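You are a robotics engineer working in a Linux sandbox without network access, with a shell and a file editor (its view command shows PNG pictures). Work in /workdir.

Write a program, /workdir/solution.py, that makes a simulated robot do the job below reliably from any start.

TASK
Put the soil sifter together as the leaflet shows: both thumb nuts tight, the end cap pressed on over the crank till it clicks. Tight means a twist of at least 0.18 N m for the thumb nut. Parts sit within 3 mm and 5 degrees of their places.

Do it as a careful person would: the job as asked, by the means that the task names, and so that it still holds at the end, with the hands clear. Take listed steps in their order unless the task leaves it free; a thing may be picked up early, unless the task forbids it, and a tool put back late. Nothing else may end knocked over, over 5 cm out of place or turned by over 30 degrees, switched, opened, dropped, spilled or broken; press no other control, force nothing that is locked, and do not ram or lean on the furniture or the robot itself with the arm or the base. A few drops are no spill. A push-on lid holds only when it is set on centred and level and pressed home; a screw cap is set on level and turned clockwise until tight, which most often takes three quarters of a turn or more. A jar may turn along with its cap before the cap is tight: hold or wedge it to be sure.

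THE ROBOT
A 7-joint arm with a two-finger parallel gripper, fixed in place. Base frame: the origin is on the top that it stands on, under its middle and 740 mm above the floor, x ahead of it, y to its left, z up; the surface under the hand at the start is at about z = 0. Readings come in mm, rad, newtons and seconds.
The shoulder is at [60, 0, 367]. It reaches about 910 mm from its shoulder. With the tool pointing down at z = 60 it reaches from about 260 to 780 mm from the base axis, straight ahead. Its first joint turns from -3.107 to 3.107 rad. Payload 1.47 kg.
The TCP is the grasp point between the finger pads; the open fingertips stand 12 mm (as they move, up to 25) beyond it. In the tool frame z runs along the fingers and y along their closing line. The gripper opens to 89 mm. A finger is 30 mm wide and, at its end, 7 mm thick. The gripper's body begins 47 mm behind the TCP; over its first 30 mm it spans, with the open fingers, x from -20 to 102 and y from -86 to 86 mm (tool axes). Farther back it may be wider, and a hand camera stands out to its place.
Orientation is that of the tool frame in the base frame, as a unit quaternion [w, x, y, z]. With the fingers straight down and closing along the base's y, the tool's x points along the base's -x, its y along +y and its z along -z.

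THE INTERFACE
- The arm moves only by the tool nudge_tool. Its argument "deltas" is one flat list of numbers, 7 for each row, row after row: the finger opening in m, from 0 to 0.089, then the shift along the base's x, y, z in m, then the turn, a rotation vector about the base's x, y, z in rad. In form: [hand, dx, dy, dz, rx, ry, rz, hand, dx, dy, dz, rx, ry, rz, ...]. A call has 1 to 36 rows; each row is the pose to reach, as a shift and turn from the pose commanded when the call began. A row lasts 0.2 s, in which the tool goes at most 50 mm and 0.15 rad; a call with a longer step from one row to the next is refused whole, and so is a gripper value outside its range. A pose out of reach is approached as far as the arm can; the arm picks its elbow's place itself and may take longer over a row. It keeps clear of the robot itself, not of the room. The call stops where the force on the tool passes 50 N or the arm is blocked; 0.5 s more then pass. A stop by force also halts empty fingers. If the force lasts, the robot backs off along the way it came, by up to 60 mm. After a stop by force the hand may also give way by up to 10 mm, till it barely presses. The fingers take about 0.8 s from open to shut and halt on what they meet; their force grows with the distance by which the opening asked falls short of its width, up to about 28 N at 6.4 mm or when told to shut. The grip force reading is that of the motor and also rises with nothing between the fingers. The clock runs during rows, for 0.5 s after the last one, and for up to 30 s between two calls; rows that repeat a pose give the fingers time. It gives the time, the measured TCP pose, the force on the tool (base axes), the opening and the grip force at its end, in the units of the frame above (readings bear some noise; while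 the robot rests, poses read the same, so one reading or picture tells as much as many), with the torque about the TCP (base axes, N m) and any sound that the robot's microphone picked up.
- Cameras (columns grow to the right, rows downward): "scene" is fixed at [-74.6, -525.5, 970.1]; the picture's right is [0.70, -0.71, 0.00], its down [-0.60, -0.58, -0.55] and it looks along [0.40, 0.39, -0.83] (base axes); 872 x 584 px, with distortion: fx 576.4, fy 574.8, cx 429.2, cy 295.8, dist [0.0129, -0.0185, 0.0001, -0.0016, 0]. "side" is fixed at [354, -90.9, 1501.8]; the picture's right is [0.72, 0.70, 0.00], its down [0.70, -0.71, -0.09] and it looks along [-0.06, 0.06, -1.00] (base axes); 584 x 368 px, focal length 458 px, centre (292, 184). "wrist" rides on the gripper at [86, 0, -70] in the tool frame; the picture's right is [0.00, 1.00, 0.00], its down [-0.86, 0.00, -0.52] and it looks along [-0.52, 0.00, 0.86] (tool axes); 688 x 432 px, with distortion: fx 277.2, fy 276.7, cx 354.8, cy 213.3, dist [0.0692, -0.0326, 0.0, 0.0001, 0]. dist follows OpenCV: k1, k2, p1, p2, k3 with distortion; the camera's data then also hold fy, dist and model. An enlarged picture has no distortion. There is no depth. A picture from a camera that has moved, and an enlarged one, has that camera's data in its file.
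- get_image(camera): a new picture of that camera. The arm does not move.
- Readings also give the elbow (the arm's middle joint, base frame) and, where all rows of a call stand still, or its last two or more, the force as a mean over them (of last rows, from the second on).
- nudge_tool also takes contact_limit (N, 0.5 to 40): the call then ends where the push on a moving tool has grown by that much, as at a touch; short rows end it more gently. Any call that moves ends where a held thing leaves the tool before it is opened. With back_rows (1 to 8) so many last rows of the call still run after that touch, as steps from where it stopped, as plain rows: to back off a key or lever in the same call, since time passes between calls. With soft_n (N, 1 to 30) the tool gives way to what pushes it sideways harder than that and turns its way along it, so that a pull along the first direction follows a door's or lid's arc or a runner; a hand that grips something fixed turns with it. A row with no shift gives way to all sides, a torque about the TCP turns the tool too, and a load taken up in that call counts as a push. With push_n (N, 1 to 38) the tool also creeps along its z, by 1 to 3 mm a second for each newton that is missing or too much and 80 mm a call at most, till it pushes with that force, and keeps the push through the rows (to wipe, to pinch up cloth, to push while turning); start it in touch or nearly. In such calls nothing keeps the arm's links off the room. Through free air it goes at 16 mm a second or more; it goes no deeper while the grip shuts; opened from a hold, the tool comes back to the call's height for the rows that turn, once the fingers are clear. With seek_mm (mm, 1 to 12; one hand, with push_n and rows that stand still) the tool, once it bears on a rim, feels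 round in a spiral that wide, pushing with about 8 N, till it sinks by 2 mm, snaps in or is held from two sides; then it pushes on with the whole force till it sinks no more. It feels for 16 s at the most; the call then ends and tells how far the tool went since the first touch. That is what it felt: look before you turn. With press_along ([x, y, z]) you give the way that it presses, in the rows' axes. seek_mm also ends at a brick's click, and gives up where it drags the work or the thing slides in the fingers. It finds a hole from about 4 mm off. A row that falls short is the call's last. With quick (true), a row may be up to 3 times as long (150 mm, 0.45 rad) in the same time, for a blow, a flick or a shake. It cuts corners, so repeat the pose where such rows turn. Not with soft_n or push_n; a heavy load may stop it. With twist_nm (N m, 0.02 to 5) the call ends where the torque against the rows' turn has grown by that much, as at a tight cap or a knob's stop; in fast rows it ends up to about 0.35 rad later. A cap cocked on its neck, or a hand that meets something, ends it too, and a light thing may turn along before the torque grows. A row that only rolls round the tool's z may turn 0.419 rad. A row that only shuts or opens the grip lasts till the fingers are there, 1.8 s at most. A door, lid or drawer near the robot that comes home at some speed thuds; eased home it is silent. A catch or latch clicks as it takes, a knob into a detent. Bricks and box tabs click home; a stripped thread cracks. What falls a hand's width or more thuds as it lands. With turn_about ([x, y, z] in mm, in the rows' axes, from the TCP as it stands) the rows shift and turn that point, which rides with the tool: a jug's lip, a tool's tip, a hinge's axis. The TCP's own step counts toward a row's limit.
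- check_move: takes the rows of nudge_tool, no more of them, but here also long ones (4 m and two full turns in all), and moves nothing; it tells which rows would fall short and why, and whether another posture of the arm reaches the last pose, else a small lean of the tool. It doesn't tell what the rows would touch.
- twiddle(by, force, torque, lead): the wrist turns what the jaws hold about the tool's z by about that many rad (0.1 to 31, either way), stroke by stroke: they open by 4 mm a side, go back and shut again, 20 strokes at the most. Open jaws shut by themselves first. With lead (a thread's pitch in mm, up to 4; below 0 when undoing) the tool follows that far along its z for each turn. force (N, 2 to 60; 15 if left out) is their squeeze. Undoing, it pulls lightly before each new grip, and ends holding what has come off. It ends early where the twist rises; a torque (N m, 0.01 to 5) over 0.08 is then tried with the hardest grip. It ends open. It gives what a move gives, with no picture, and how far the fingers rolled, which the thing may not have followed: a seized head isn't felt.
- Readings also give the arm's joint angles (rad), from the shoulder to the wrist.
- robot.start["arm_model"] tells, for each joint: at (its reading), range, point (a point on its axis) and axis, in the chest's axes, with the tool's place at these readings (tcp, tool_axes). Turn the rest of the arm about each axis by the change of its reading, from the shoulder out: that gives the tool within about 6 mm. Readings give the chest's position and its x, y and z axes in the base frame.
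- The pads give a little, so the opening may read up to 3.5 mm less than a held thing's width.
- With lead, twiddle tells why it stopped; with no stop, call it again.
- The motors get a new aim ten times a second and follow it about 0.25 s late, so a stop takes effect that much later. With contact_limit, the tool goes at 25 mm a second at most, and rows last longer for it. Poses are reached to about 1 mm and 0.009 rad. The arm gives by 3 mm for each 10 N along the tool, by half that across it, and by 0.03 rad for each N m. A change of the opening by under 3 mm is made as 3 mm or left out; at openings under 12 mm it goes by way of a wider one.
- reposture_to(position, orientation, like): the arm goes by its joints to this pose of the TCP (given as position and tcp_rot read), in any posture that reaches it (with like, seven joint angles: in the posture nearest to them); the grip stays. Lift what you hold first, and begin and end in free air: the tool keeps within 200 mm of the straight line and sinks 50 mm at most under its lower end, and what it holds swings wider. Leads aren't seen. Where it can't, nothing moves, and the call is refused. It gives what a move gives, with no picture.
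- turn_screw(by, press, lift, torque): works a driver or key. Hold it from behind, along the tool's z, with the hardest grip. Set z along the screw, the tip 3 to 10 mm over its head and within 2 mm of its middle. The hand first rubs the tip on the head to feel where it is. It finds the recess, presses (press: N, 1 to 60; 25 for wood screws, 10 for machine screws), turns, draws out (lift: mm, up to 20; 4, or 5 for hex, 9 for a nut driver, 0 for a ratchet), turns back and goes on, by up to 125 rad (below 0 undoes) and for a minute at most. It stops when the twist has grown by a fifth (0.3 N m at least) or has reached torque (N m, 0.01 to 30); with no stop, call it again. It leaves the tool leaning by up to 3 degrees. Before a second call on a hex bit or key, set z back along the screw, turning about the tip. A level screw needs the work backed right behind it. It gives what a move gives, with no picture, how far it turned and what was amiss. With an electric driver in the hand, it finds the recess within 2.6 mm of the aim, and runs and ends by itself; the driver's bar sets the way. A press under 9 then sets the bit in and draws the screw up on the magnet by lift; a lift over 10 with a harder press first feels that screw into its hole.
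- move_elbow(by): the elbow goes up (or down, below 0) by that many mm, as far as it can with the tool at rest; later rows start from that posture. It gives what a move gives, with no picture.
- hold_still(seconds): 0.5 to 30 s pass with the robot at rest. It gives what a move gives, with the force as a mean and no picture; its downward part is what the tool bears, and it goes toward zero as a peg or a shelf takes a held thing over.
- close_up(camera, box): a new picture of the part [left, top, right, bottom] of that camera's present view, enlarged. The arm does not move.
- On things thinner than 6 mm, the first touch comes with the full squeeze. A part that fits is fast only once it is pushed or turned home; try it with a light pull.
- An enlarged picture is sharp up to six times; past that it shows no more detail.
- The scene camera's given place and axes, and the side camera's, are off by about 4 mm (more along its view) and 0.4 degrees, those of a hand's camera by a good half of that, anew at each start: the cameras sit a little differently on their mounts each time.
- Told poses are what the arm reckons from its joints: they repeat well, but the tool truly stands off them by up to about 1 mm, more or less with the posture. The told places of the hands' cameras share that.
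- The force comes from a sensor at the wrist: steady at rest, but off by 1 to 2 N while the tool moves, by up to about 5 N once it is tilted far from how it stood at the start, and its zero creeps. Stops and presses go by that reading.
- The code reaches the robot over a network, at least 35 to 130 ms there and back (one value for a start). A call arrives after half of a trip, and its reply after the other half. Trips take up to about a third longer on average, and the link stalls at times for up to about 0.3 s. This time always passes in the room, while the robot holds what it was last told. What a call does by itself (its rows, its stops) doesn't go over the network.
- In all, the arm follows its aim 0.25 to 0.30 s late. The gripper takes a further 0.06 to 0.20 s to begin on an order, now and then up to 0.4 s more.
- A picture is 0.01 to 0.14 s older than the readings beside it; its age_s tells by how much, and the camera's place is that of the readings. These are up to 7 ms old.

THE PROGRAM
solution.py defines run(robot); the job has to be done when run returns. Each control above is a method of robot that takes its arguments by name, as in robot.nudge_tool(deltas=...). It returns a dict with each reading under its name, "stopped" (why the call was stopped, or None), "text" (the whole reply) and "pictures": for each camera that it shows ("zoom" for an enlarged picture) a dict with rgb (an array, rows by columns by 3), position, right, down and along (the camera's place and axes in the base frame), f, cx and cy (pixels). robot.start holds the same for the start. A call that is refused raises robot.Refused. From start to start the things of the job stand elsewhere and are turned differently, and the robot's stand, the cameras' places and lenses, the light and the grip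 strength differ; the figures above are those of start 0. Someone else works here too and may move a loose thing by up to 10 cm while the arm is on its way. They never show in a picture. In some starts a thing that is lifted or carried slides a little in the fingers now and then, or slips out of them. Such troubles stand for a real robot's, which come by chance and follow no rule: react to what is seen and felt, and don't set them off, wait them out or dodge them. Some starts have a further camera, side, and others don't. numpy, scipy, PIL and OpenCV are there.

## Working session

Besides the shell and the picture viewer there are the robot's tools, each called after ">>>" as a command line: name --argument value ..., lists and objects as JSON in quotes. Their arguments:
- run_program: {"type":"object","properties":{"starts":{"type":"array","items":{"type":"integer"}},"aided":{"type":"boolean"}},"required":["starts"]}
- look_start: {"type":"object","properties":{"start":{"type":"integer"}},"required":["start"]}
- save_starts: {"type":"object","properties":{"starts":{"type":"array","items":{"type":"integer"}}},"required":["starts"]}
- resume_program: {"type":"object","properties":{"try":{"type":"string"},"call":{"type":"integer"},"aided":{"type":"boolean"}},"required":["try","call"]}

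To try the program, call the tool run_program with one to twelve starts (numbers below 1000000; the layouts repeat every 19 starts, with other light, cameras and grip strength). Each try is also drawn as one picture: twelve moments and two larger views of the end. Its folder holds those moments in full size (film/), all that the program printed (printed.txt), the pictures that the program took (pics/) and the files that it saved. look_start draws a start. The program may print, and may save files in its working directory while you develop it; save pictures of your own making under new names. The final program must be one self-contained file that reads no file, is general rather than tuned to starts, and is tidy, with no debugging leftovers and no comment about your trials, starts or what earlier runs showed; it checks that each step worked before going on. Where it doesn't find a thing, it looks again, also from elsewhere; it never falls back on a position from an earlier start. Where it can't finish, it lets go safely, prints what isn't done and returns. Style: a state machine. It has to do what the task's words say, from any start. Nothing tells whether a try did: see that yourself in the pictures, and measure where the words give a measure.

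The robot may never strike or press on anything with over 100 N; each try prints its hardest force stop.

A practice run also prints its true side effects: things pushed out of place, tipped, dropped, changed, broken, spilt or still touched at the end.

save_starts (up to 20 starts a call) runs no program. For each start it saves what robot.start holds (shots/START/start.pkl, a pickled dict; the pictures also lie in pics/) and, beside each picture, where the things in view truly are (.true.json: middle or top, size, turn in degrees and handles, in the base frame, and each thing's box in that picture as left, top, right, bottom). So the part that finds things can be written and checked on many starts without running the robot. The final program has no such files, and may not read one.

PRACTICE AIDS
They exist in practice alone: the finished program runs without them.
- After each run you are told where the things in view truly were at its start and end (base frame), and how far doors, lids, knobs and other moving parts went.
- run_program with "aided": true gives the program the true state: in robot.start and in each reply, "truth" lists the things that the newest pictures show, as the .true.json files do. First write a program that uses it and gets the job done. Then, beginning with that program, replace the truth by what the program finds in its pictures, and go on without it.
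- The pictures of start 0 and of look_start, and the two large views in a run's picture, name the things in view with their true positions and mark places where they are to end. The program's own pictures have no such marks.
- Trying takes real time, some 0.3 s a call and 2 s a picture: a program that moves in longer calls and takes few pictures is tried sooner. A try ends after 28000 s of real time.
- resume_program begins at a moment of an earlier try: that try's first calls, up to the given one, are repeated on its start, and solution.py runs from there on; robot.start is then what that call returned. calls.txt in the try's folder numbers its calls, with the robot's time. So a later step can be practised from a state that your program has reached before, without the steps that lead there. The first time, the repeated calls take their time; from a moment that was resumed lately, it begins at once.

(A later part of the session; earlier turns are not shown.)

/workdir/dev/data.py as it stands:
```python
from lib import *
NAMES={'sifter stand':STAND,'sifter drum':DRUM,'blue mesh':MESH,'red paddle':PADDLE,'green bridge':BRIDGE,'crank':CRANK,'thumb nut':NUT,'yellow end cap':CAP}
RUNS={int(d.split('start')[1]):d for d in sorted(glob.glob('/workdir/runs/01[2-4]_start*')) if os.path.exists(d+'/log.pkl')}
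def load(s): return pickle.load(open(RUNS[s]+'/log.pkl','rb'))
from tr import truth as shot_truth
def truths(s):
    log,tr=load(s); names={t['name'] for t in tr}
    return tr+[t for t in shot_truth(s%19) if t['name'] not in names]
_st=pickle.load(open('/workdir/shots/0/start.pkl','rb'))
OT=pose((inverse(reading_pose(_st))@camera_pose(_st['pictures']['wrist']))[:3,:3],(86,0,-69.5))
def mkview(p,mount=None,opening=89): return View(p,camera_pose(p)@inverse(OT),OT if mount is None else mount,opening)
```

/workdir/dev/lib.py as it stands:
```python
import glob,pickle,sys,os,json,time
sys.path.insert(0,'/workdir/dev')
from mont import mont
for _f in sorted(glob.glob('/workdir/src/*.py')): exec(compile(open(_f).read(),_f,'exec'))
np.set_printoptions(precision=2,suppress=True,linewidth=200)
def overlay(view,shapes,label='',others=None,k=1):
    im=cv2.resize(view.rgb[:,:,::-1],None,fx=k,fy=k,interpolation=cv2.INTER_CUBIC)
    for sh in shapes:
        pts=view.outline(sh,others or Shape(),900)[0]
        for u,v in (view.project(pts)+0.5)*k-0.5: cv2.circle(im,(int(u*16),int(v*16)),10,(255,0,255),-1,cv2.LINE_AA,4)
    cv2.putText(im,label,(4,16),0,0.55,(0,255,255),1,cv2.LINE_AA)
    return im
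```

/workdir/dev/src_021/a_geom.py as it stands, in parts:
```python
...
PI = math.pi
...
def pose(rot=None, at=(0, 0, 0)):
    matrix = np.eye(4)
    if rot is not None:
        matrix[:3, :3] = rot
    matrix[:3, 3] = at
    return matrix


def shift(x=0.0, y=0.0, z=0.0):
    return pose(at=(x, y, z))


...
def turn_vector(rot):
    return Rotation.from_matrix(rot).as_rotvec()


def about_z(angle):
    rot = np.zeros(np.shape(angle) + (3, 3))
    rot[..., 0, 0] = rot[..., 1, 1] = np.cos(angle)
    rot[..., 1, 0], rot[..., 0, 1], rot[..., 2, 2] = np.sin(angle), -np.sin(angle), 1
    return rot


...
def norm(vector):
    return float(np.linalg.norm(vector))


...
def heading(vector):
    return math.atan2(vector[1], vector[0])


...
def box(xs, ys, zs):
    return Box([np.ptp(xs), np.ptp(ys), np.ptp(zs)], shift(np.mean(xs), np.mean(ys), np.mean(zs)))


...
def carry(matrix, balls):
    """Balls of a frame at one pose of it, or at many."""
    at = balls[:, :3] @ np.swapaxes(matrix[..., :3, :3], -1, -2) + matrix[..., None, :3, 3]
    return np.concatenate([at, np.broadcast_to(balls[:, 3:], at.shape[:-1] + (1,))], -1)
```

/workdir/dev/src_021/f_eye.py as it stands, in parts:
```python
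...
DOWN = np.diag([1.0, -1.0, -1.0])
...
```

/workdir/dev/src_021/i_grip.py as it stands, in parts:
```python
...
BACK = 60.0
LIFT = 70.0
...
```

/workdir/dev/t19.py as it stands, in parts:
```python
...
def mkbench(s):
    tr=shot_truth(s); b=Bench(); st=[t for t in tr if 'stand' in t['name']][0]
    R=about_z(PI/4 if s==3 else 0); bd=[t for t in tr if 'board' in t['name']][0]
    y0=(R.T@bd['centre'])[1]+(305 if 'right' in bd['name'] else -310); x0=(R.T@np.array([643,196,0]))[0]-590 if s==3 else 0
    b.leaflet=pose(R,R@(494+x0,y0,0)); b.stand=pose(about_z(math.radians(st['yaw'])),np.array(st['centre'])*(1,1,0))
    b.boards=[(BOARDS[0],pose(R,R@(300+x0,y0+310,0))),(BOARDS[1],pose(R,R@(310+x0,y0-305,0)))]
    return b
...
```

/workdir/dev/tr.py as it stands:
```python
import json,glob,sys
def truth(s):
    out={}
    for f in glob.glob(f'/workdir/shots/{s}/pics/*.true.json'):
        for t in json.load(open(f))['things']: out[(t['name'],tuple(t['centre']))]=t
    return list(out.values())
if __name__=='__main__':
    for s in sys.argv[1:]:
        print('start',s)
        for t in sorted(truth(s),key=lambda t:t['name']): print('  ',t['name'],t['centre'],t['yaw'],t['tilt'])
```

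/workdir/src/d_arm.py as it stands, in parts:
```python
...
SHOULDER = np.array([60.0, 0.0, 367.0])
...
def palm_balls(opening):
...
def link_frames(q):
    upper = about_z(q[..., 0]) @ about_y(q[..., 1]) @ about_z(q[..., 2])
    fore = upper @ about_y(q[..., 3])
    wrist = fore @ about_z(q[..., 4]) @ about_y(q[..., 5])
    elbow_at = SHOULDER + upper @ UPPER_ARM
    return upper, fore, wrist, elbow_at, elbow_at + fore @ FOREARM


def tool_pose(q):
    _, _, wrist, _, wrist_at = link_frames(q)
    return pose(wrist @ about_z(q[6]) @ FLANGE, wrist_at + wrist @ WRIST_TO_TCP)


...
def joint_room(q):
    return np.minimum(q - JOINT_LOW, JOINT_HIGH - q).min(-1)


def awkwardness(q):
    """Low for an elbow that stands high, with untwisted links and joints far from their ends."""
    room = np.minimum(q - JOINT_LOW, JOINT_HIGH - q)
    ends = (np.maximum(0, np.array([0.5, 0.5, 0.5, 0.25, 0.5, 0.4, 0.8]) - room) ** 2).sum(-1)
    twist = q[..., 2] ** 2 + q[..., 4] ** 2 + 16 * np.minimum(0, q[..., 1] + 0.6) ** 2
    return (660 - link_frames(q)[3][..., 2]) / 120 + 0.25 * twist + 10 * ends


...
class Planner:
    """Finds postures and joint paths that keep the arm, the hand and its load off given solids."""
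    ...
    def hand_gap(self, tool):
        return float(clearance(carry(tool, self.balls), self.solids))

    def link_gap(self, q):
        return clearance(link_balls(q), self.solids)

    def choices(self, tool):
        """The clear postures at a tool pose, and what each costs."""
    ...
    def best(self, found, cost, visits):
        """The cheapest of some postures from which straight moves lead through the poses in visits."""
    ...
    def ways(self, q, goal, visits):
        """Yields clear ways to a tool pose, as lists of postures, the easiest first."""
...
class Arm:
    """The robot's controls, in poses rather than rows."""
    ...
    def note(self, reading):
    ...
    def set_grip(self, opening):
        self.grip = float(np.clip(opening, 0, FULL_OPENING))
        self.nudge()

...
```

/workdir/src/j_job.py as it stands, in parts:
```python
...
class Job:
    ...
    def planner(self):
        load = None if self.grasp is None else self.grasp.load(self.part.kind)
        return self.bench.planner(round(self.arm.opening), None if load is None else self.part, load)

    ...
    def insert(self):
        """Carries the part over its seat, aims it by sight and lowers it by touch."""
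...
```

```bash
cd /workdir && grep -v "regrip\|nudge" runs/025_start67/log.txt | cut -c1-230 | head -90
```

```text
[   0.0 #0] SURVEY  q [-1.6  0.1 -0.1  2.   0.   1.1  1.5] real 0
[  18.2 #19]   guess stand half 700 contrast 0.73 at [ 310. -212.   68.] 1.8s
[  18.2 #19]   locate stand v0 score 0.77 1.0s at [ 309.1 -215.6   66.7] yaw 90.5 tilt 0.8 | err [ 2.1 -2.6 -1.3] true yaw -89.0 tilt 0
[  18.2 #19]   guess board half 620 contrast 0.75 at [ 320. -563.    4.] 0.5s
[  18.2 #19]   guess board half 620 contrast 0.68 at [303. 107.   4.] 0.5s
[  18.2 #19]   guess drum half 775 contrast 0.46 at [232.  47.  31.] 0.7s
[  18.2 #19]   guess mesh half 771 contrast 0.71 at [414. 124.  15.] 0.3s
[  18.2 #19]   guess paddle half 775 contrast 0.71 at [ 407. -501.   48.] 3.5s
[  18.2 #19]   guess bridge half 790 contrast 0.68 at [ 197. -563.   20.] 1.6s
[  18.2 #19]   guess thumb nut half 743 contrast 0.79 at [ 489. -499.   20.] 4.2s
[  18.2 #19]   guess thumb nut half 743 contrast 0.70 at [ 277. -481.   20.] 4.4s
[  18.2 #19]   guess crank half 759 contrast 0.72 at [ 311. -542.   26.] 6.2s
[  18.2 #19]   guess end cap half 741 contrast 0.76 at [ 441. -690.   15.] 3.3s
[  60.5 #29]   guess stand half 260 contrast 0.55 at [ 308. -216.   68.] 0.4s
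[  60.5 #29]   locate stand v3 score 0.65 0.7s at [ 309.1 -212.5   65.1] yaw 90.8 tilt 0.2 | err [ 2.1  0.5 -2.9] true yaw -89.0 tilt 0
[  60.5 #29]   guess board half 620 contrast 0.75 at [ 321. -558.    4.] 0.5s
[  60.5 #29]   guess board half 620 contrast 0.68 at [301. 109.   4.] 0.6s
[  60.5 #29] TAKE_STOCK  q [-1.4 -0.7  0.5  2.7  0.3  1.2  2. ] real 221
[  75.6 #35]   guess mesh half 132 contrast 0.81 at [411. 126.  10.] 0.2s
[  75.6 #35]   locate mesh v5 score 0.93 0.3s at [411.5 126.1  19. ] yaw -1.1 tilt 0.3 | err [0.5 1.1 0. ] true yaw -87.0 tilt 0
[  81.8 #41]   guess drum half 141 contrast 0.34 at [231.  48.  35.] 0.6s
[  81.8 #41]   locate drum v7 score 0.80 0.8s at [230.9  48.   33.6] yaw 30.1 tilt 0.2 | err [ 0.9  0.  -1.4] true yaw -90.0 tilt 0
[ 100.4 #52]   guess thumb nut half 77 contrast 0.80 at [ 495. -498.   11.] 1.7s
[ 100.4 #52]   locate thumb nut v9 score 0.82 1.4s at [ 489.3 -496.3   10.5] yaw 143.0 tilt 37.3 | err [ 1.3  0.7 -1.5] true yaw -20.0 tilt 38
[ 119.8 #65]   guess paddle half 141 contrast 0.70 at [ 406. -493.   52.] 2.4s
[ 119.8 #65]   locate paddle v11 score 0.74 0.3s at [ 404.8 -492.2   52.4] yaw 89.1 tilt 0.1 | err [ 0.8  0.8 -0.6] true yaw -91.0 tilt 0
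[ 130.8 #71]   guess end cap half 73 contrast 0.85 at [ 441. -679.   17.] 1.2s
[ 130.8 #71]   locate end cap v13 score 0.85 1.0s at [ 441.1 -679.6   16.2] yaw -149.8 tilt 0.7 | err [ 1.1  0.4 -0.8] true yaw 31.0 tilt 0
[ 148.8 #83]   guess crank half 107 contrast 0.74 at [ 337. -578.   30.] 3.3s
[ 148.8 #83]   locate crank v15 score 0.76 1.8s at [ 292.6 -587.1   30.1] yaw 51.6 tilt 8.4 | err [ 1.6 -0.1  0.1] true yaw 52.0 tilt 8
[ 165.6 #92]   guess thumb nut half 77 contrast 0.74 at [ 275. -479.   17.] 1.6s
[ 165.6 #92]   locate thumb nut v17 score 0.93 1.6s at [ 276.9 -478.3   16.2] yaw -80.4 tilt 0.4 | err [ 0.9  0.7 -0.8] true yaw 85.0 tilt 0
[ 178.4 #98]   guess bridge half 170 contrast 0.81 at [ 198. -555.   26.] 1.4s
[ 178.4 #98]   locate bridge v19 score 0.96 0.3s at [ 198.7 -553.9   25.6] yaw 89.2 tilt 0.3 | err [ 0.7  1.1 -0.4] true yaw -91.0 tilt 0
[ 178.4 #98] PICK drum q [-1.5  0.2 -0.   2.2  0.5  0.6  1.8] real 390
[ 178.4 #98]   grasp direct True w 12 open 38.0 lean 0 cam [-0.87  0.5  -0.  ] at [231.  48.  49.] slide [0. 0. 0.] 1.0s
[ 182.9 #99]   travel False to [231.  48. 109.] 0.4s
[ 182.9 #99]   grasp direct True w 12 open 38.0 lean 0 cam [ 1.  0. -0.] at [231.  48.  49.] slide [0. 0. 0.] 1.4s
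[ 196.9 #102]    REFUSED reposture_to it found no way there; nothing moved
[ 198.2 #103]    REFUSED reposture_to it found no way there; nothing moved
[ 199.3 #104]    REFUSED reposture_to it found no way there; nothing moved
[ 200.4 #105]    REFUSED reposture_to it found no way there; nothing moved
[ 200.4 #105]    REFUSED reposture_to it found no way there; nothing moved
[ 200.4 #105]    REFUSED reposture_to it found no way there; nothing moved
[ 200.4 #105]    REFUSED reposture_to it found no way there; nothing moved
[ 201.8 #106]    REFUSED reposture_to it found no way there; nothing moved
[ 201.8 #106]    REFUSED reposture_to it found no way there; nothing moved
[ 201.8 #106]    REFUSED reposture_to it found no way there; nothing moved
[ 201.8 #106]    REFUSED reposture_to it found no way there; nothing moved
[ 201.8 #106]    REFUSED reposture_to it found no way there; nothing moved
[ 201.8 #106]    REFUSED reposture_to it found no way there; nothing moved
[ 201.8 #106]    REFUSED reposture_to it found no way there; nothing moved
[ 201.8 #106]    REFUSED reposture_to it found no way there; nothing moved
[ 201.8 #106]    REFUSED reposture_to it found no way there; nothing moved
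[ 201.8 #106]   travel False to [231.  48. 109.] 8.9s
[ 201.8 #106]   grasp direct True w 12 open 38.0 lean 0 cam [-0.26 -0.97  0.  ] at [231.  48.  49.] slide [0. 0. 0.] 10.3s
[ 205.2 #107]    REFUSED reposture_to it found no way there; nothing moved
[ 205.2 #107]    REFUSED reposture_to it found no way there; nothing moved
[ 205.2 #107]    REFUSED reposture_to it found no way there; nothing moved
[ 207.7 #109]    REFUSED reposture_to it found no way there; nothing moved
[ 207.7 #109]    REFUSED reposture_to it found no way there; nothing moved
[ 207.7 #109]    REFUSED reposture_to it found no way there; nothing moved
[ 207.7 #109]    REFUSED reposture_to it found no way there; nothing moved
[ 207.7 #109]    REFUSED reposture_to it found no way there; nothing moved
[ 209.5 #110]    REFUSED reposture_to it found no way there; nothing moved
[ 209.5 #110]    REFUSED reposture_to it found no way there; nothing moved
[ 212.2 #111]    REFUSED reposture_to it found no way there; nothing moved
[ 212.2 #111]    REFUSED reposture_to it found no way there; nothing moved
[ 213.3 #112]    REFUSED reposture_to it found no way there; nothing moved
[ 213.3 #112]    REFUSED reposture_to it found no way there; nothing moved
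[ 213.3 #112]    REFUSED reposture_to it found no way there; nothing moved
[ 215.1 #113]    REFUSED reposture_to it found no way there; nothing moved
[ 216.1 #114]    REFUSED reposture_to it found no way there; nothing moved
[ 216.1 #114]   travel False to [231.  48. 109.] 1.8s
[ 216.1 #114]   grasp direct False w 12 open 38.0 lean 10 cam [-0.26  0.95  0.17] at [235.  33.  55.] slide [0. 0. 0.] 24.9s
[ 237.0 #119]   fit drum v20 score 0.68 moved [-1.1  0.5 -0. ] at [229.8  48.5  33.6] yaw 30.2 tilt 0.1 | err [-0.2  0.5 -1.4] true yaw -90.0 tilt 0
[ 246.8 #125] SET_DOWN drum q [-1.4  0.4  1.6  2.8  2.7 -0.5  1.9] real 483
[ 247.9 #127]   held v21 score 0.66/0.73 slid [ 1.4 -0.3 -1.6] [ 0.2 -0.7  0.1] at [229.4  49.2 105.2] yaw 30.2 tilt 0.9 | err [-0.6  1.2  0.2] true yaw -90.0 tilt 0
[ 247.9 #127] SETBACK found no place for the drum
[ 247.9 #127] RECOVER drum q [-1.4  0.4  1.6  2.8  2.7 -0.5  1.9] real 485
[ 252.2 #128] SET_DOWN drum q [-1.9  0.5  2.1  2.7  2.8 -0.7  1.8] real 490
[ 253.3 #130]   held v22 score 0.72/0.74 slid [ 0.1 -0.   0. ] [-0.  -0.3 -0. ] at [229.4  48.9 175. ] yaw 30.2 tilt 1.1 | err [-0.6  0.9  0. ] true yaw -90.0 tilt 0
[ 253.3 #130] SETBACK found no place for the drum
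[ 253.3 #130] RECOVER drum q [-1.9  0.5  2.1  2.7  2.8 -0.7  1.8] real 492
[ 253.3 #130] SET_DOWN drum q [-1.9  0.5  2.1  2.7  2.8 -0.7  1.8] real 492
[ 255.0 #132]   held v23 score 0.73/0.73 slid [0. 0. 0.] [ 0. -0. -0.] at [229.5  48.9 175. ] yaw 30.2 tilt 1.1 | err [-0.5  0.9 -0. ] true yaw -90.0 tilt 0
[ 255.0 #132] SETBACK found no place for the drum
[ 255.0 #132] RECOVER drum q [-1.9  0.5  2.1  2.7  2.8 -0.7  1.8] real 495
[ 255.0 #132] SET_DOWN drum q [-1.9  0.5  2.1  2.7  2.8 -0.7  1.8] real 495
[ 256.7 #134]   held v24 score 0.73/0.73 slid [0. 0. 0.] [ 0.1 -0.   0. ] at [229.5  48.9 175. ] yaw 30.2 tilt 1.2 | err [-0.5  0.9  0. ] true yaw -90.0 tilt 0
```

```bash
cd /workdir && ls runs/025_start67 | head -50; sed -n 95,120p runs/025_start67/calls.txt | cut -c1-330; grep -c REFUSED runs/025_start*/log.txt
```

```text
calls.txt
film
film.png
log.txt
pics
printed.txt
solution.py
v001.jpg
v002.jpg
v003.jpg
v004.jpg
v005.jpg
v006.jpg
v007.jpg
v008.jpg
v009.jpg
v010.jpg
v011.jpg
v012.jpg
v013.jpg
v014.jpg
v015.jpg
v016.jpg
v017.jpg
v018.jpg
v019.jpg
v020.jpg
v021.jpg
v022.jpg
v023.jpg
v024.jpg
v025.jpg
v026.jpg
v027.jpg
v028.jpg
v029.jpg
v030.jpg
v031.jpg
95 171.7 s close_up
96 177.3 s reposture_to
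97 178.4 s hold_still
98 178.5 s close_up
99 182.9 s nudge_tool
100 184.2 s nudge_tool
101 193.9 s reposture_to
102 196.9 s reposture_to
103 198.2 s reposture_to
104 199.3 s reposture_to
105 200.4 s reposture_to
106 201.8 s reposture_to
107 205.2 s nudge_tool
108 206.7 s reposture_to
109 207.7 s reposture_to
110 209.5 s reposture_to
111 212.2 s reposture_to
112 213.3 s reposture_to
113 215.1 s reposture_to
114 216.1 s reposture_to
115 229.8 s nudge_tool
116 233.8 s reposture_to
117 235.9 s reposture_to
118 237.0 s hold_still
119 237.1 s close_up
120 237.9 s nudge_tool
runs/025_start57/log.txt:2
runs/025_start58/log.txt:2
runs/025_start67/log.txt:33
runs/025_start71/log.txt:4
runs/025_start73/log.txt:2
runs/025_start78/log.txt:0
runs/025_start79/log.txt:0
runs/025_start81/log.txt:7
runs/025_start85/log.txt:2
runs/025_start87/log.txt:2
runs/025_start91/log.txt:3
runs/025_start94/log.txt:101
```

```bash
cd /workdir && cat dev/t19.py dev/t23.py; grep -v "regrip\|nudge" runs/025_start94/log.txt | grep -n "REFUSED\|travel\|SETBACK\|INSERT\|SET_DOWN\|PICK\|grasp" | cut -c1-200 | awk '{k=$0; sub(/^[0-9]+:/,"",k); if (k!=p) print; p=k}' | head -120
```

```text
from data import *
def mkbench(s):
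    tr=shot_truth(s); b=Bench(); st=[t for t in tr if 'stand' in t['name']][0]
    R=about_z(PI/4 if s==3 else 0); bd=[t for t in tr if 'board' in t['name']][0]
    y0=(R.T@bd['centre'])[1]+(305 if 'right' in bd['name'] else -310); x0=(R.T@np.array([643,196,0]))[0]-590 if s==3 else 0
    b.leaflet=pose(R,R@(494+x0,y0,0)); b.stand=pose(about_z(math.radians(st['yaw'])),np.array(st['centre'])*(1,1,0))
    b.boards=[(BOARDS[0],pose(R,R@(300+x0,y0+310,0))),(BOARDS[1],pose(R,R@(310+x0,y0-305,0)))]
    return b
def lie(kind,up,yaw,xy,ground):
    P=pose(about_z(yaw)@swing(unit(up),Z))@shift(*-kind.middle); low=apply(P,kind.corners)[:,2].min()
    return shift(xy[0],xy[1],ground-low)@P
def trial(b,kind,P,tag):
    for p in b.parts: p.place=p.sits=None
    part=[p for p in b.parts if p.kind is kind][0]
    for p in b.parts:
        if p is part: break
        p.sits=p.seat
    part.place=P; t0=time.time(); h=Holds(b,part); g=next(h.grasps(),None); t1=time.time()
    if g is None: print(tag,'NO GRASP',f'{t1-t0:.1f}s'); return
    g,slide=g; T=P@g.tool; txt=f'{tag}: {t1-t0:.1f}s direct {g.direct} w {g.width} open {g.opening} lean {math.degrees(angle_between(T[:3,2],-Z)):.0f} camz {T[2,0]:.2f} slide {slide}'
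    if not g.direct:
        c,up=h.landing(g.tool[None],g.width); e=next(h.touchdowns(g,T),None)
        if e is None: print(txt,'NO SPOT'); return
        D=h.touchdown(g,*e); Q=D@inverse(g.tool)
        txt+=f' | land cost {c[0]:.1f} part tilt {math.degrees(tilt(Q)):.0f} lean {math.degrees(angle_between(D[:3,2],-Z)):.0f} camz {D[2,0]:.2f} drop {apply(Q,kind.corners)[:,2].min()-9:.1f} at {e[0][:2]} {time.time()-t1:.1f}s'
    print(txt,flush=True)
if __name__=='__main__':
    b=mkbench(0)
    for yaw in (0.3,2.5):
        trial(b,PADDLE,lie(PADDLE,PADDLE.rests[1],yaw,(406,-353),9),'paddle lying')
        trial(b,NUT,lie(NUT,X,yaw,(282,-505),0),'nut side')
        trial(b,NUT,lie(NUT,-Z,yaw,(382,-505),0),'nut upside')
        trial(b,NUT,lie(NUT,(0.8,0,1),yaw,(382,-505),0),'nut leaning')
        trial(b,CAP,lie(CAP,X,yaw,(458,-496),0),'cap side')
        trial(b,CAP,lie(CAP,-Z,yaw,(492,-499),0),'cap upside')
        trial(b,CRANK,lie(CRANK,Y,yaw,(499,-511),0),'crank side')
        trial(b,CRANK,lie(CRANK,CRANK.rests[0],yaw,(330,-292),9),'crank up')
        trial(b,DRUM,lie(DRUM,Z,yaw,(210,174),9),'drum under plate')
    b=mkbench(3)
    trial(b,CRANK,lie(CRANK,CRANK.rests[0],math.radians(-151),(847,-243),0),'crank far')
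    trial(b,NUT,lie(NUT,(0.8,0,1),1,(763,-71),0),'nut far')
    trial(b,CAP,lie(CAP,Z,1,(707,-205),9),'cap far')
    b=mkbench(11)
    for yaw in (0.3,2.5,-1.5):
        trial(b,PADDLE,lie(PADDLE,PADDLE.rests[1],yaw,(301,-686),0),'paddle far lying')
        trial(b,CRANK,lie(CRANK,Y,yaw,(489,-622),0),'crank far side')
import pickle,glob,time,numpy as np
exec(''.join(open(f).read() for f in sorted(glob.glob('/workdir/src/*.py'))))
np.set_printoptions(precision=2,suppress=True,linewidth=160)
s=pickle.load(open('shots/57/start.pkl','rb')); q0=np.array(s['joint angles'])
class R: start=s
arm=Arm(R); eye=Eye(R,arm)
pl=Planner([box((-3000, 3000), (-3000, 3000), (0, 300))])
rng=np.random.default_rng(0); bad=0
for k in range(60):
    q2=rng.uniform(-0.08,0.08); q3=rng.uniform(-1.3,1.3)*(k%2); q4=rng.uniform(1.9,2.3)
    q=np.array([rng.uniform(-1.2,0.6)-q3,q2,q3,q4,0,PI-q4-q2,0]); q[6]=wrap(q[0]+q3+PI)
    if abs(q[6])>2.9: continue
    side=math.copysign(PI/2,q[6]); res=[]
    for o in (-1.5,-0.3,0.9):
        goal=eye.station(SHOULDER * (1, 1, 0) + 360 * direction(o), 510, o - side, 0, 0.35)
        w=next(pl.ways(q,goal,()),None); res.append(None if w is None else len(w))
    if None in res: bad+=1; print(q,tool_pose(q)[:3,3],res)
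print('bad',bad)
35:[ 164.4 #88] PICK drum q [-1.3  0.1 -0.2  2.4  0.   0.7  1.1] real 375
36:[ 164.4 #88]   grasp direct True w 12 open 38.0 lean 0 cam [-0.84  0.54  0.  ] at [211. 173.  50.] slide [24.  0.  0.] 0.9s
37:[ 180.9 #92]   travel True to [211. 173. 110.] 5.2s
39:[ 194.1 #101] INSERT drum q [ 1.7  0.3 -1.1  2.6 -2.5 -0.5  0.6] real 422
50:[ 223.3 #121] PICK mesh q [ 1.4  0.4 -1.9  2.4 -2.6 -0.9  1.5] real 454
51:[ 223.3 #121]   grasp direct True w 24 open 50.0 lean 0 cam [-0.87  0.5   0.  ] at [436. 254.  41.] slide [0. 0. 0.] 0.7s
52:[ 234.5 #124]   travel True to [436. 254. 101.] 3.1s
54:[ 245.8 #132] INSERT mesh q [ 0.5  0.3  0.1  2.3 -0.   0.5 -2. ] real 475
67:[ 272.9 #151] PICK paddle q [ 0.1 -0.7 -0.4  2.9 -0.3  0.9 -1.6] real 508
68:[ 272.9 #151]   grasp direct True w 9 open 35.0 lean 0 cam [ 1. -0. -0.] at [ 405. -310.   94.] slide [0. 0. 0.] 0.2s
70:[ 288.1 #161] INSERT paddle q [-0.5  0.2 -0.2  2.3  0.1  0.7 -0.8] real 521
84:[ 322.3 #186] PICK bridge q [-0.2 -0.8 -0.   2.8 -0.   1.1  1.6] real 575
85:[ 322.3 #186]   grasp direct True w 28 open 54.0 lean 0 cam [-0. -1. -0.] at [ 201. -375.   43.] slide [0. 0. 0.] 0.1s
87:[ 338.0 #196] INSERT bridge q [-1.3  0.2  0.1  2.5 -0.   0.4  0.4] real 590
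102:[ 376.5 #228] PICK thumb nut q [-0.1 -0.7 -0.1  2.8 -0.1  1.   0.1] real 647
103:[ 376.5 #228]   grasp direct True w 29 open 55.0 lean 0 cam [-0.25 -0.97 -0.  ] at [ 470. -337.   36.] slide [0. 0. 0.] 1.0s
105:[ 395.8 #241] INSERT thumb nut q [ 0.2  0.9 -1.   1.9  1.   0.9  0.5] real 662
118:[ 567.9 #335] PICK thumb nut q [-0.1 -0.2 -0.1  2.6 -0.   0.8 -1.6] real 1173
119:[ 567.9 #335]   grasp direct True w 29 open 55.0 lean 0 cam [ 0.37 -0.93 -0.  ] at [ 287. -288.   35.] slide [0. 0. 0.] 1.1s
121:[ 584.8 #345] INSERT thumb nut q [-0.6  0.2 -0.3  2.6  0.1  0.4  0.2] real 1191
122:[ 591.7 #346]    REFUSED reposture_to it found no way there; nothing moved
124:[ 594.8 #348]    REFUSED reposture_to it found no way there; nothing moved
125:[ 596.2 #349]    REFUSED reposture_to it found no way there; nothing moved
126:[ 597.4 #350]    REFUSED reposture_to it found no way there; nothing moved
128:[ 598.8 #351]    REFUSED reposture_to it found no way there; nothing moved
129:[ 599.9 #352]    REFUSED reposture_to it found no way there; nothing moved
133:[ 601.6 #353]    REFUSED reposture_to it found no way there; nothing moved
134:[ 602.6 #354]    REFUSED reposture_to it found no way there; nothing moved
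138:[ 604.4 #355]    REFUSED reposture_to it found no way there; nothing moved
139:[ 604.4 #355]   travel False to [225. -32. 220.] 4.8s
140:[ 604.4 #355] SETBACK found no way to carry the thumb nut
148:grasp_force: 28.0
150:[ 605.3 #356] INSERT thumb nut q [-1.4 -0.6  0.8  2.8 -2.5 -0.9 -0.2] real 1226
151:[ 605.3 #356]    REFUSED reposture_to it found no way there; nothing moved
154:[ 606.8 #357]    REFUSED reposture_to it found no way there; nothing moved
158:[ 608.3 #358]    REFUSED reposture_to it found no way there; nothing moved
166:[ 610.9 #359]    REFUSED reposture_to it found no way there; nothing moved
167:[ 610.9 #359]   travel False to [225. -32. 220.] 1.1s
168:[ 610.9 #359] SETBACK found no way to carry the thumb nut
176:grasp_force: 28.2
178:[ 611.8 #360] SET_DOWN thumb nut q [-1.5 -0.7  0.9  2.8 -2.5 -0.9 -0.3] real 1238
180:[ 617.7 #363]    REFUSED reposture_to it found no way there; nothing moved
181:[ 619.4 #364]    REFUSED reposture_to it found no way there; nothing moved
186:[ 645.6 #383] PICK thumb nut q [0.6 0.1 0.  2.5 0.  0.5 1.4] real 1283
187:[ 645.6 #383]   grasp direct True w 29 open 55.0 lean 0 cam [-0.49  0.87  0.  ] at [375. 228.  35.] slide [0. 0. 0.] 0.8s
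189:[ 666.0 #393] INSERT thumb nut q [ 0.6  0.2  0.   2.5  0.   0.4 -1.5] real 1299
190:[ 673.6 #394]    REFUSED reposture_to it found no way there; nothing moved
191:[ 675.3 #395]    REFUSED reposture_to it found no way there; nothing moved
192:[ 677.9 #397]    REFUSED reposture_to it found no way there; nothing moved
193:[ 679.7 #398]    REFUSED reposture_to it found no way there; nothing moved
194:[ 681.0 #399]    REFUSED reposture_to it found no way there; nothing moved
195:[ 682.2 #400]    REFUSED reposture_to it found no way there; nothing moved
197:[ 683.6 #401]    REFUSED reposture_to it found no way there; nothing moved
198:[ 684.6 #402]    REFUSED reposture_to it found no way there; nothing moved
199:[ 685.6 #403]    REFUSED reposture_to it found no way there; nothing moved
201:[ 687.0 #404]    REFUSED reposture_to it found no way there; nothing moved
202:[ 688.0 #405]    REFUSED reposture_to it found no way there; nothing moved
208:[ 688.0 #405]   travel False to [224. -32. 220.] 5.6s
209:[ 688.0 #405] SETBACK found no way to carry the thumb nut
211:[ 692.5 #406] INSERT thumb nut q [-1.3 -0.8  0.7  2.7 -2.7 -1.2  1.9] real 1341
212:[ 692.5 #406]    REFUSED reposture_to it found no way there; nothing moved
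213:[ 693.9 #407]    REFUSED reposture_to it found no way there; nothing moved
215:[ 695.0 #408]    REFUSED reposture_to it found no way there; nothing moved
224:[ 695.0 #408]   travel False to [224. -32. 220.] 1.4s
225:[ 695.0 #408] SETBACK found no way to carry the thumb nut
227:[ 700.7 #409] SET_DOWN thumb nut q [-1.4 -0.8  0.7  2.6 -2.7 -1.2  1.9] real 1353
229:[ 709.7 #412]    REFUSED reposture_to it found no way there; nothing moved
230:[ 711.4 #413]    REFUSED reposture_to it found no way there; nothing moved
231:[ 713.9 #415]    REFUSED reposture_to it found no way there; nothing moved
232:[ 716.9 #417]   travel True to [ 320. -285.  106.] 5.2s
237:[ 737.0 #433] PICK thumb nut q [-0.9  0.2 -0.1  2.5  0.   0.4  1.2] real 1401
238:[ 737.0 #433]   grasp direct True w 29 open 55.0 lean 0 cam [ 0.86  0.5  -0.  ] at [ 320. -286.   36.] slide [0. 0. 0.] 1.0s
240:[ 757.3 #443] INSERT thumb nut q [-0.9  0.2  0.1  2.6 -0.1  0.4 -1.3] real 1416
241:[ 764.0 #444]    REFUSED reposture_to it found no way there; nothing moved
243:[ 767.2 #446]    REFUSED reposture_to it found no way there; nothing moved
244:[ 768.7 #447]    REFUSED reposture_to it found no way there; nothing moved
245:[ 769.8 #448]    REFUSED reposture_to it found no way there; nothing moved
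247:[ 771.2 #449]    REFUSED reposture_to it found no way there; nothing moved
248:[ 772.2 #450]    REFUSED reposture_to it found no way there; nothing moved
253:[ 774.1 #451]    REFUSED reposture_to it found no way there; nothing moved
258:[ 774.1 #451]   travel False to [225. -32. 220.] 4.9s
259:[ 774.1 #451] SETBACK found no way to carry the thumb nut
261:[ 779.2 #452] INSERT thumb nut q [-0.6 -0.5  0.3  2.6 -3.  -1.   0.3] real 1446
262:[ 779.2 #452]    REFUSED reposture_to it found no way there; nothing moved
274:[ 779.2 #452]   travel False to [225. -32. 220.] 1.2s
275:[ 779.2 #452] SETBACK found no way to carry the thumb nut
277:[ 785.3 #453] SET_DOWN thumb nut q [-0.6 -0.6  0.3  2.4 -3.  -1.2  0.3] real 1454
279:[ 786.4 #455]    REFUSED reposture_to it found no way there; nothing moved
280:[ 792.9 #456]    REFUSED reposture_to it found no way there; nothing moved
281:[ 798.5 #459]   travel True to [375. 228. 107.] 4.1s
286:[ 819.4 #475] PICK thumb nut q [ 0.7  0.1 -0.1  2.5  0.   0.5  1.3] real 1495
287:[ 819.4 #475]   grasp direct True w 29 open 55.0 lean 0 cam [ 0.86 -0.5   0.  ] at [377. 229.  35.] slide [0. 0. 0.] 0.8s
289:[ 836.4 #485] INSERT thumb nut q [0.6 0.2 0.  2.5 0.  0.4 1.1] real 1508
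290:[ 844.6 #486]    REFUSED reposture_to it found no way there; nothing moved
292:[ 849.1 #489]   travel True to [224. -32. 220.] 4.6s
305:grasp_force: 27.8
313:grasp_force: 28.0
329:grasp_force: 28.1
337:grasp_force: 27.7
353:grasp_force: 28.1
361:grasp_force: 27.9
369:grasp_force: 28.0
377:grasp_force: 27.8
385:grasp_force: 28.3
393:grasp_force: 28.1
401:grasp_force: 27.8
409:grasp_force: 27.7
417:grasp_force: 28.6
425:grasp_force: 27.9
433:grasp_force: 28.7
441:[1034.6 #592] PICK crank q [-1.  -0.5  0.6  2.7 -2.8 -0.8  1.7] real 2092
442:[1034.6 #592]   grasp direct True w 22 open 48.0 lean 1 cam [ 0.43 -0.9   0.01] at [ 446. -535.   36.] slide [0. 0. 0.] 0.0s
443:[1054.9 #601]   travel True to [ 446. -535.   96.] 5.8s
445:[1066.3 #609] INSERT crank q [-1.1  0.9  0.2  1.3 -0.2  0.9  0.3] real 2117
460:[1098.5 #636] PICK end cap q [-0.1 -0.7 -0.1  2.8 -0.1  1.   1.7] real 2160
461:[1098.5 #636]   grasp direct True w 20 open 46.0 lean 0 cam [-0.46 -0.89 -0.  ] at [ 352. -367.   36.] slide [0. 0. 0.] 0.8s
463:[1114.1 #646] INSERT end cap q [-0.8  0.4 -0.1  2.2  0.1  0.5  1.1] real 2170
```

```bash
cd /workdir && cat dev/data.py | head -30; cat > dev/t24.py <<'E'
import sys; sys.path.insert(0,'dev')
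from t19 import *
np.set_printoptions(precision=2,suppress=True,linewidth=160)
def selfgap(q):
    upper, fore, wrist, elbow_at, wrist_at = link_frames(q)
    H=carry(tool_pose(q),palm_balls(30))
    out=[]
    for a,b in ((SHOULDER,elbow_at),(elbow_at+fore@(-77.5,0,60),wrist_at-fore@(0,0,60)),(SHOULDER*(1,1,0),SHOULDER)):
        L=np.linspace(a,b,12)
        out.append((np.linalg.norm(H[:,None,:3]-L,axis=2)-H[:,3:]).min())
    W=np.array([wrist_at,wrist_at+wrist@(-76,0,0),wrist_at+wrist@(-76,0,60)])
    for a,b in ((SHOULDER,elbow_at),(SHOULDER*(1,1,0),SHOULDER)):
        out.append(np.linalg.norm(W[:,None]-np.linspace(a,b,12),axis=2).min())
    return np.round(out)
b=mkbench(10)
b.stand=pose(about_z(PI/2),(307,-213,0))
q=np.array([-1.5,0.2,0,2.2,0.5,0.6,1.8])
for cam in ((-0.87,0.5),(1,0),(-0.26,-0.97)):
    tool=pose(about_z(heading(cam))@DOWN,(231,48,49))
    pl=b.planner(38)
    f,c=pl.choices(tool@shift(z=-BACK)); i=pl.best(f,c,[tool,shift(z=LIFT)@tool]); print('cam',cam,'best',f[i],c[i],selfgap(f[i]), 'n',len(f),'unflipped',(f[:,5]>0).sum())
    for k,way in enumerate(itertools.islice(pl.ways(q,tool@shift(z=-BACK),[tool,shift(z=LIFT)@tool]),2)):
        for w in way: print('   ',k,w,tool_pose(w)[:3,3],selfgap(w))
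for q in ([-1.4,-0.6,0.8,2.8,-2.5,-0.9,-0.2],[-1.5,-0.7,0.9,2.8,-2.5,-0.9,-0.3],[-1.3,-0.8,0.7,2.7,-2.7,-1.2,1.9],[-0.6,-0.5,0.3,2.6,-3,-1,0.3],[-1,-0.5,0.6,2.7,-2.8,-0.8,1.7],[-1.4,0.4,1.6,2.8,2.7,-0.5,1.9]):
    q=np.array(q); print(q,tool_pose(q)[:3,3],selfgap(q))
E
python dev/t24.py
```

```text
from lib import *
NAMES={'sifter stand':STAND,'sifter drum':DRUM,'blue mesh':MESH,'red paddle':PADDLE,'green bridge':BRIDGE,'crank':CRANK,'thumb nut':NUT,'yellow end cap':CAP}
RUNS={int(d.split('start')[1]):d for d in sorted(glob.glob('/workdir/runs/01[2-4]_start*')) if os.path.exists(d+'/log.pkl')}
def load(s): return pickle.load(open(RUNS[s]+'/log.pkl','rb'))
from tr import truth as shot_truth
def truths(s):
    log,tr=load(s); names={t['name'] for t in tr}
    return tr+[t for t in shot_truth(s%19) if t['name'] not in names]
_st=pickle.load(open('/workdir/shots/0/start.pkl','rb'))
OT=pose((inverse(reading_pose(_st))@camera_pose(_st['pictures']['wrist']))[:3,:3],(86,0,-69.5))
def mkview(p,mount=None,opening=89): return View(p,camera_pose(p)@inverse(OT),OT if mount is None else mount,opening)
cam (-0.87, 0.5) best [-1.01  0.27  1.55  2.84  2.39 -0.4   1.77] 2.5371130933893618 [147.  98. 109. 175. 178.] n 108 unflipped 0
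cam (1, 0) best [-1.01  0.26  1.54  2.83  2.42 -0.39 -1.92] 2.550908385956917 [153.  95. 115. 175. 178.] n 100 unflipped 0
    0 [-2.    0.52  1.05  1.96  2.11 -0.49 -0.41] [ 246.36 -509.45  232.44] [337.  93. 407. 314. 417.]
    0 [-1.69  0.53  1.86  2.52  2.56 -0.87 -1.82] [302.42 -13.04 216.25] [190.  73. 187. 232. 247.]
    0 [-1.01  0.26  1.54  2.83  2.42 -0.39 -1.92] [231.  48. 109.] [153.  95. 115. 175. 178.]
    1 [-1.95  0.37  0.84  2.09  1.57 -0.11  0.28] [ 231.28 -574.24  266.24] [377. 109. 437. 349. 433.]
    1 [-1.8   0.52  1.68  2.4   2.61 -0.85 -1.67] [323.99 -79.88 216.25] [219.  74. 222. 250. 279.]
    1 [-1.01  0.26  1.54  2.83  2.42 -0.39 -1.92] [231.  48. 109.] [153.  95. 115. 175. 178.]
cam (-0.26, -0.97) best [ 1.6   0.4  -1.65  2.89 -2.15 -0.49 -2.28] 2.4469214233837286 [153.  92. 119. 175. 178.] n 106 unflipped 0
    0 [-1.93  0.07  1.15  2.4   1.23  0.17  1.  ] [ 414.4  -382.27  263.65] [362. 117. 378. 320. 354.]
    0 [-1.01  0.26  1.55  2.83  2.4  -0.4  -0.08] [231.  48. 109.] [153.  98. 119. 175. 178.]
    1 [-1.97  0.3   1.27  2.32  1.91 -0.3   0.28] [ 347.64 -388.32  226.58] [323. 102. 343. 306. 350.]
    1 [-1.01  0.26  1.55  2.83  2.4  -0.4  -0.08] [231.  48. 109.] [153.  98. 119. 175. 178.]
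[-1.4 -0.6  0.8  2.8 -2.5 -0.9 -0.2] [231.91 -26.26 214.75] [116.  74.  99. 170. 171.]
[-1.5 -0.7  0.9  2.8 -2.5 -0.9 -0.3] [223.75 -46.11 210.53] [109.  73.  85. 170. 171.]
[-1.3 -0.8  0.7  2.7 -2.7 -1.2  1.9] [197.73 -21.53 282.98] [ 87.  57.  87. 176. 185.]
[-0.6 -0.5  0.3  2.6 -3.  -1.   0.3] [232.82 -34.55 288.14] [ 83.  68.  83. 195. 203.]
[-1.  -0.5  0.6  2.7 -2.8 -0.8  1.7] [246.86 -44.57 234.91] [127.  79. 127. 184. 185.]
[-1.4  0.4  1.6  2.8  2.7 -0.5  1.9] [199.66  44.82 126.44] [126.  94.  83. 170. 166.]
```

```bash
cd /workdir && cat > dev/probe_refuse.py <<'E'

def run(robot):
    import pickle, time
    T0 = time.time()
    arm = Arm(robot); rng = np.random.default_rng(int(abs(robot.start['position'][1]) * 10))
    pl = Planner([box((-3000, 3000), (-3000, 3000), (0, 175)), box((430, 900), (-600, 600), (0, 330))], 60)
    arm.set_grip(60)
    data, texts = [], []
    def step(q):
        tool = tool_pose(q); x, y, z, w = Rotation.from_matrix(tool[:3, :3]).as_quat().tolist(); q0 = arm.q.copy()
        try:
            arm.note(robot.reposture_to(position=tool[:3, 3].tolist(), orientation=[w, x, y, z], like=q.tolist())); data.append((q0, q, arm.q.copy(), arm.stopped)); return True
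        except robot.Refused as e:
            data.append((q0, q, None, str(e)))
            if len(texts) < 6:
                d = np.r_[0.06, (tool[:3, 3] - arm.tool[:3, 3]) / 1000, turn_vector(tool[:3, :3] @ arm.tool[:3, :3].T)]
                try: texts.append((q0, q, robot.check_move(deltas=d.tolist())['text']))
                except robot.Refused as e: texts.append((q0, q, 'REF ' + str(e)))
            return False
    def ok(q):
        t = tool_pose(q)
        return joint_room(q) > 0.08 and t[2, 2] < -0.8 and t[2, 3] < 480 and pl.hand_gap(t) > 18 and pl.link_gap(q) > 8 and t[0, 3] > 60 and awkwardness(q) < 12
    goal = pose(about_z(rng.uniform(-PI, PI)) @ DOWN, (225, -32, 230))
    way = next(pl.ways(arm.q, goal, ()), None)
    for q in way or []:
        for p in np.linspace(arm.q, q, 9)[1:]: step(p)
    for n in range(170):
        if time.time() - T0 > 420: break
        for k in range(400):
            q = arm.q + rng.normal(0, 0.22, 7) * (1, 0.6, 1, 0.6, 1, 0.8, 2)
            if ok(q) and (q[5] < -0.1 or k > 300): break
        else: continue
        step(q)
    pickle.dump((data, texts), open('refuse.pkl', 'wb')); print(len(data), sum(d[2] is None for d in data))
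E
cat src/a_geom.py src/d_arm.py > solution.py; echo 'DOWN = np.diag([1.0, -1.0, -1.0])' >> solution.py; cat dev/probe_refuse.py >> solution.py; python -c "exec(open('solution.py').read())"
```

```text
(no output)
```

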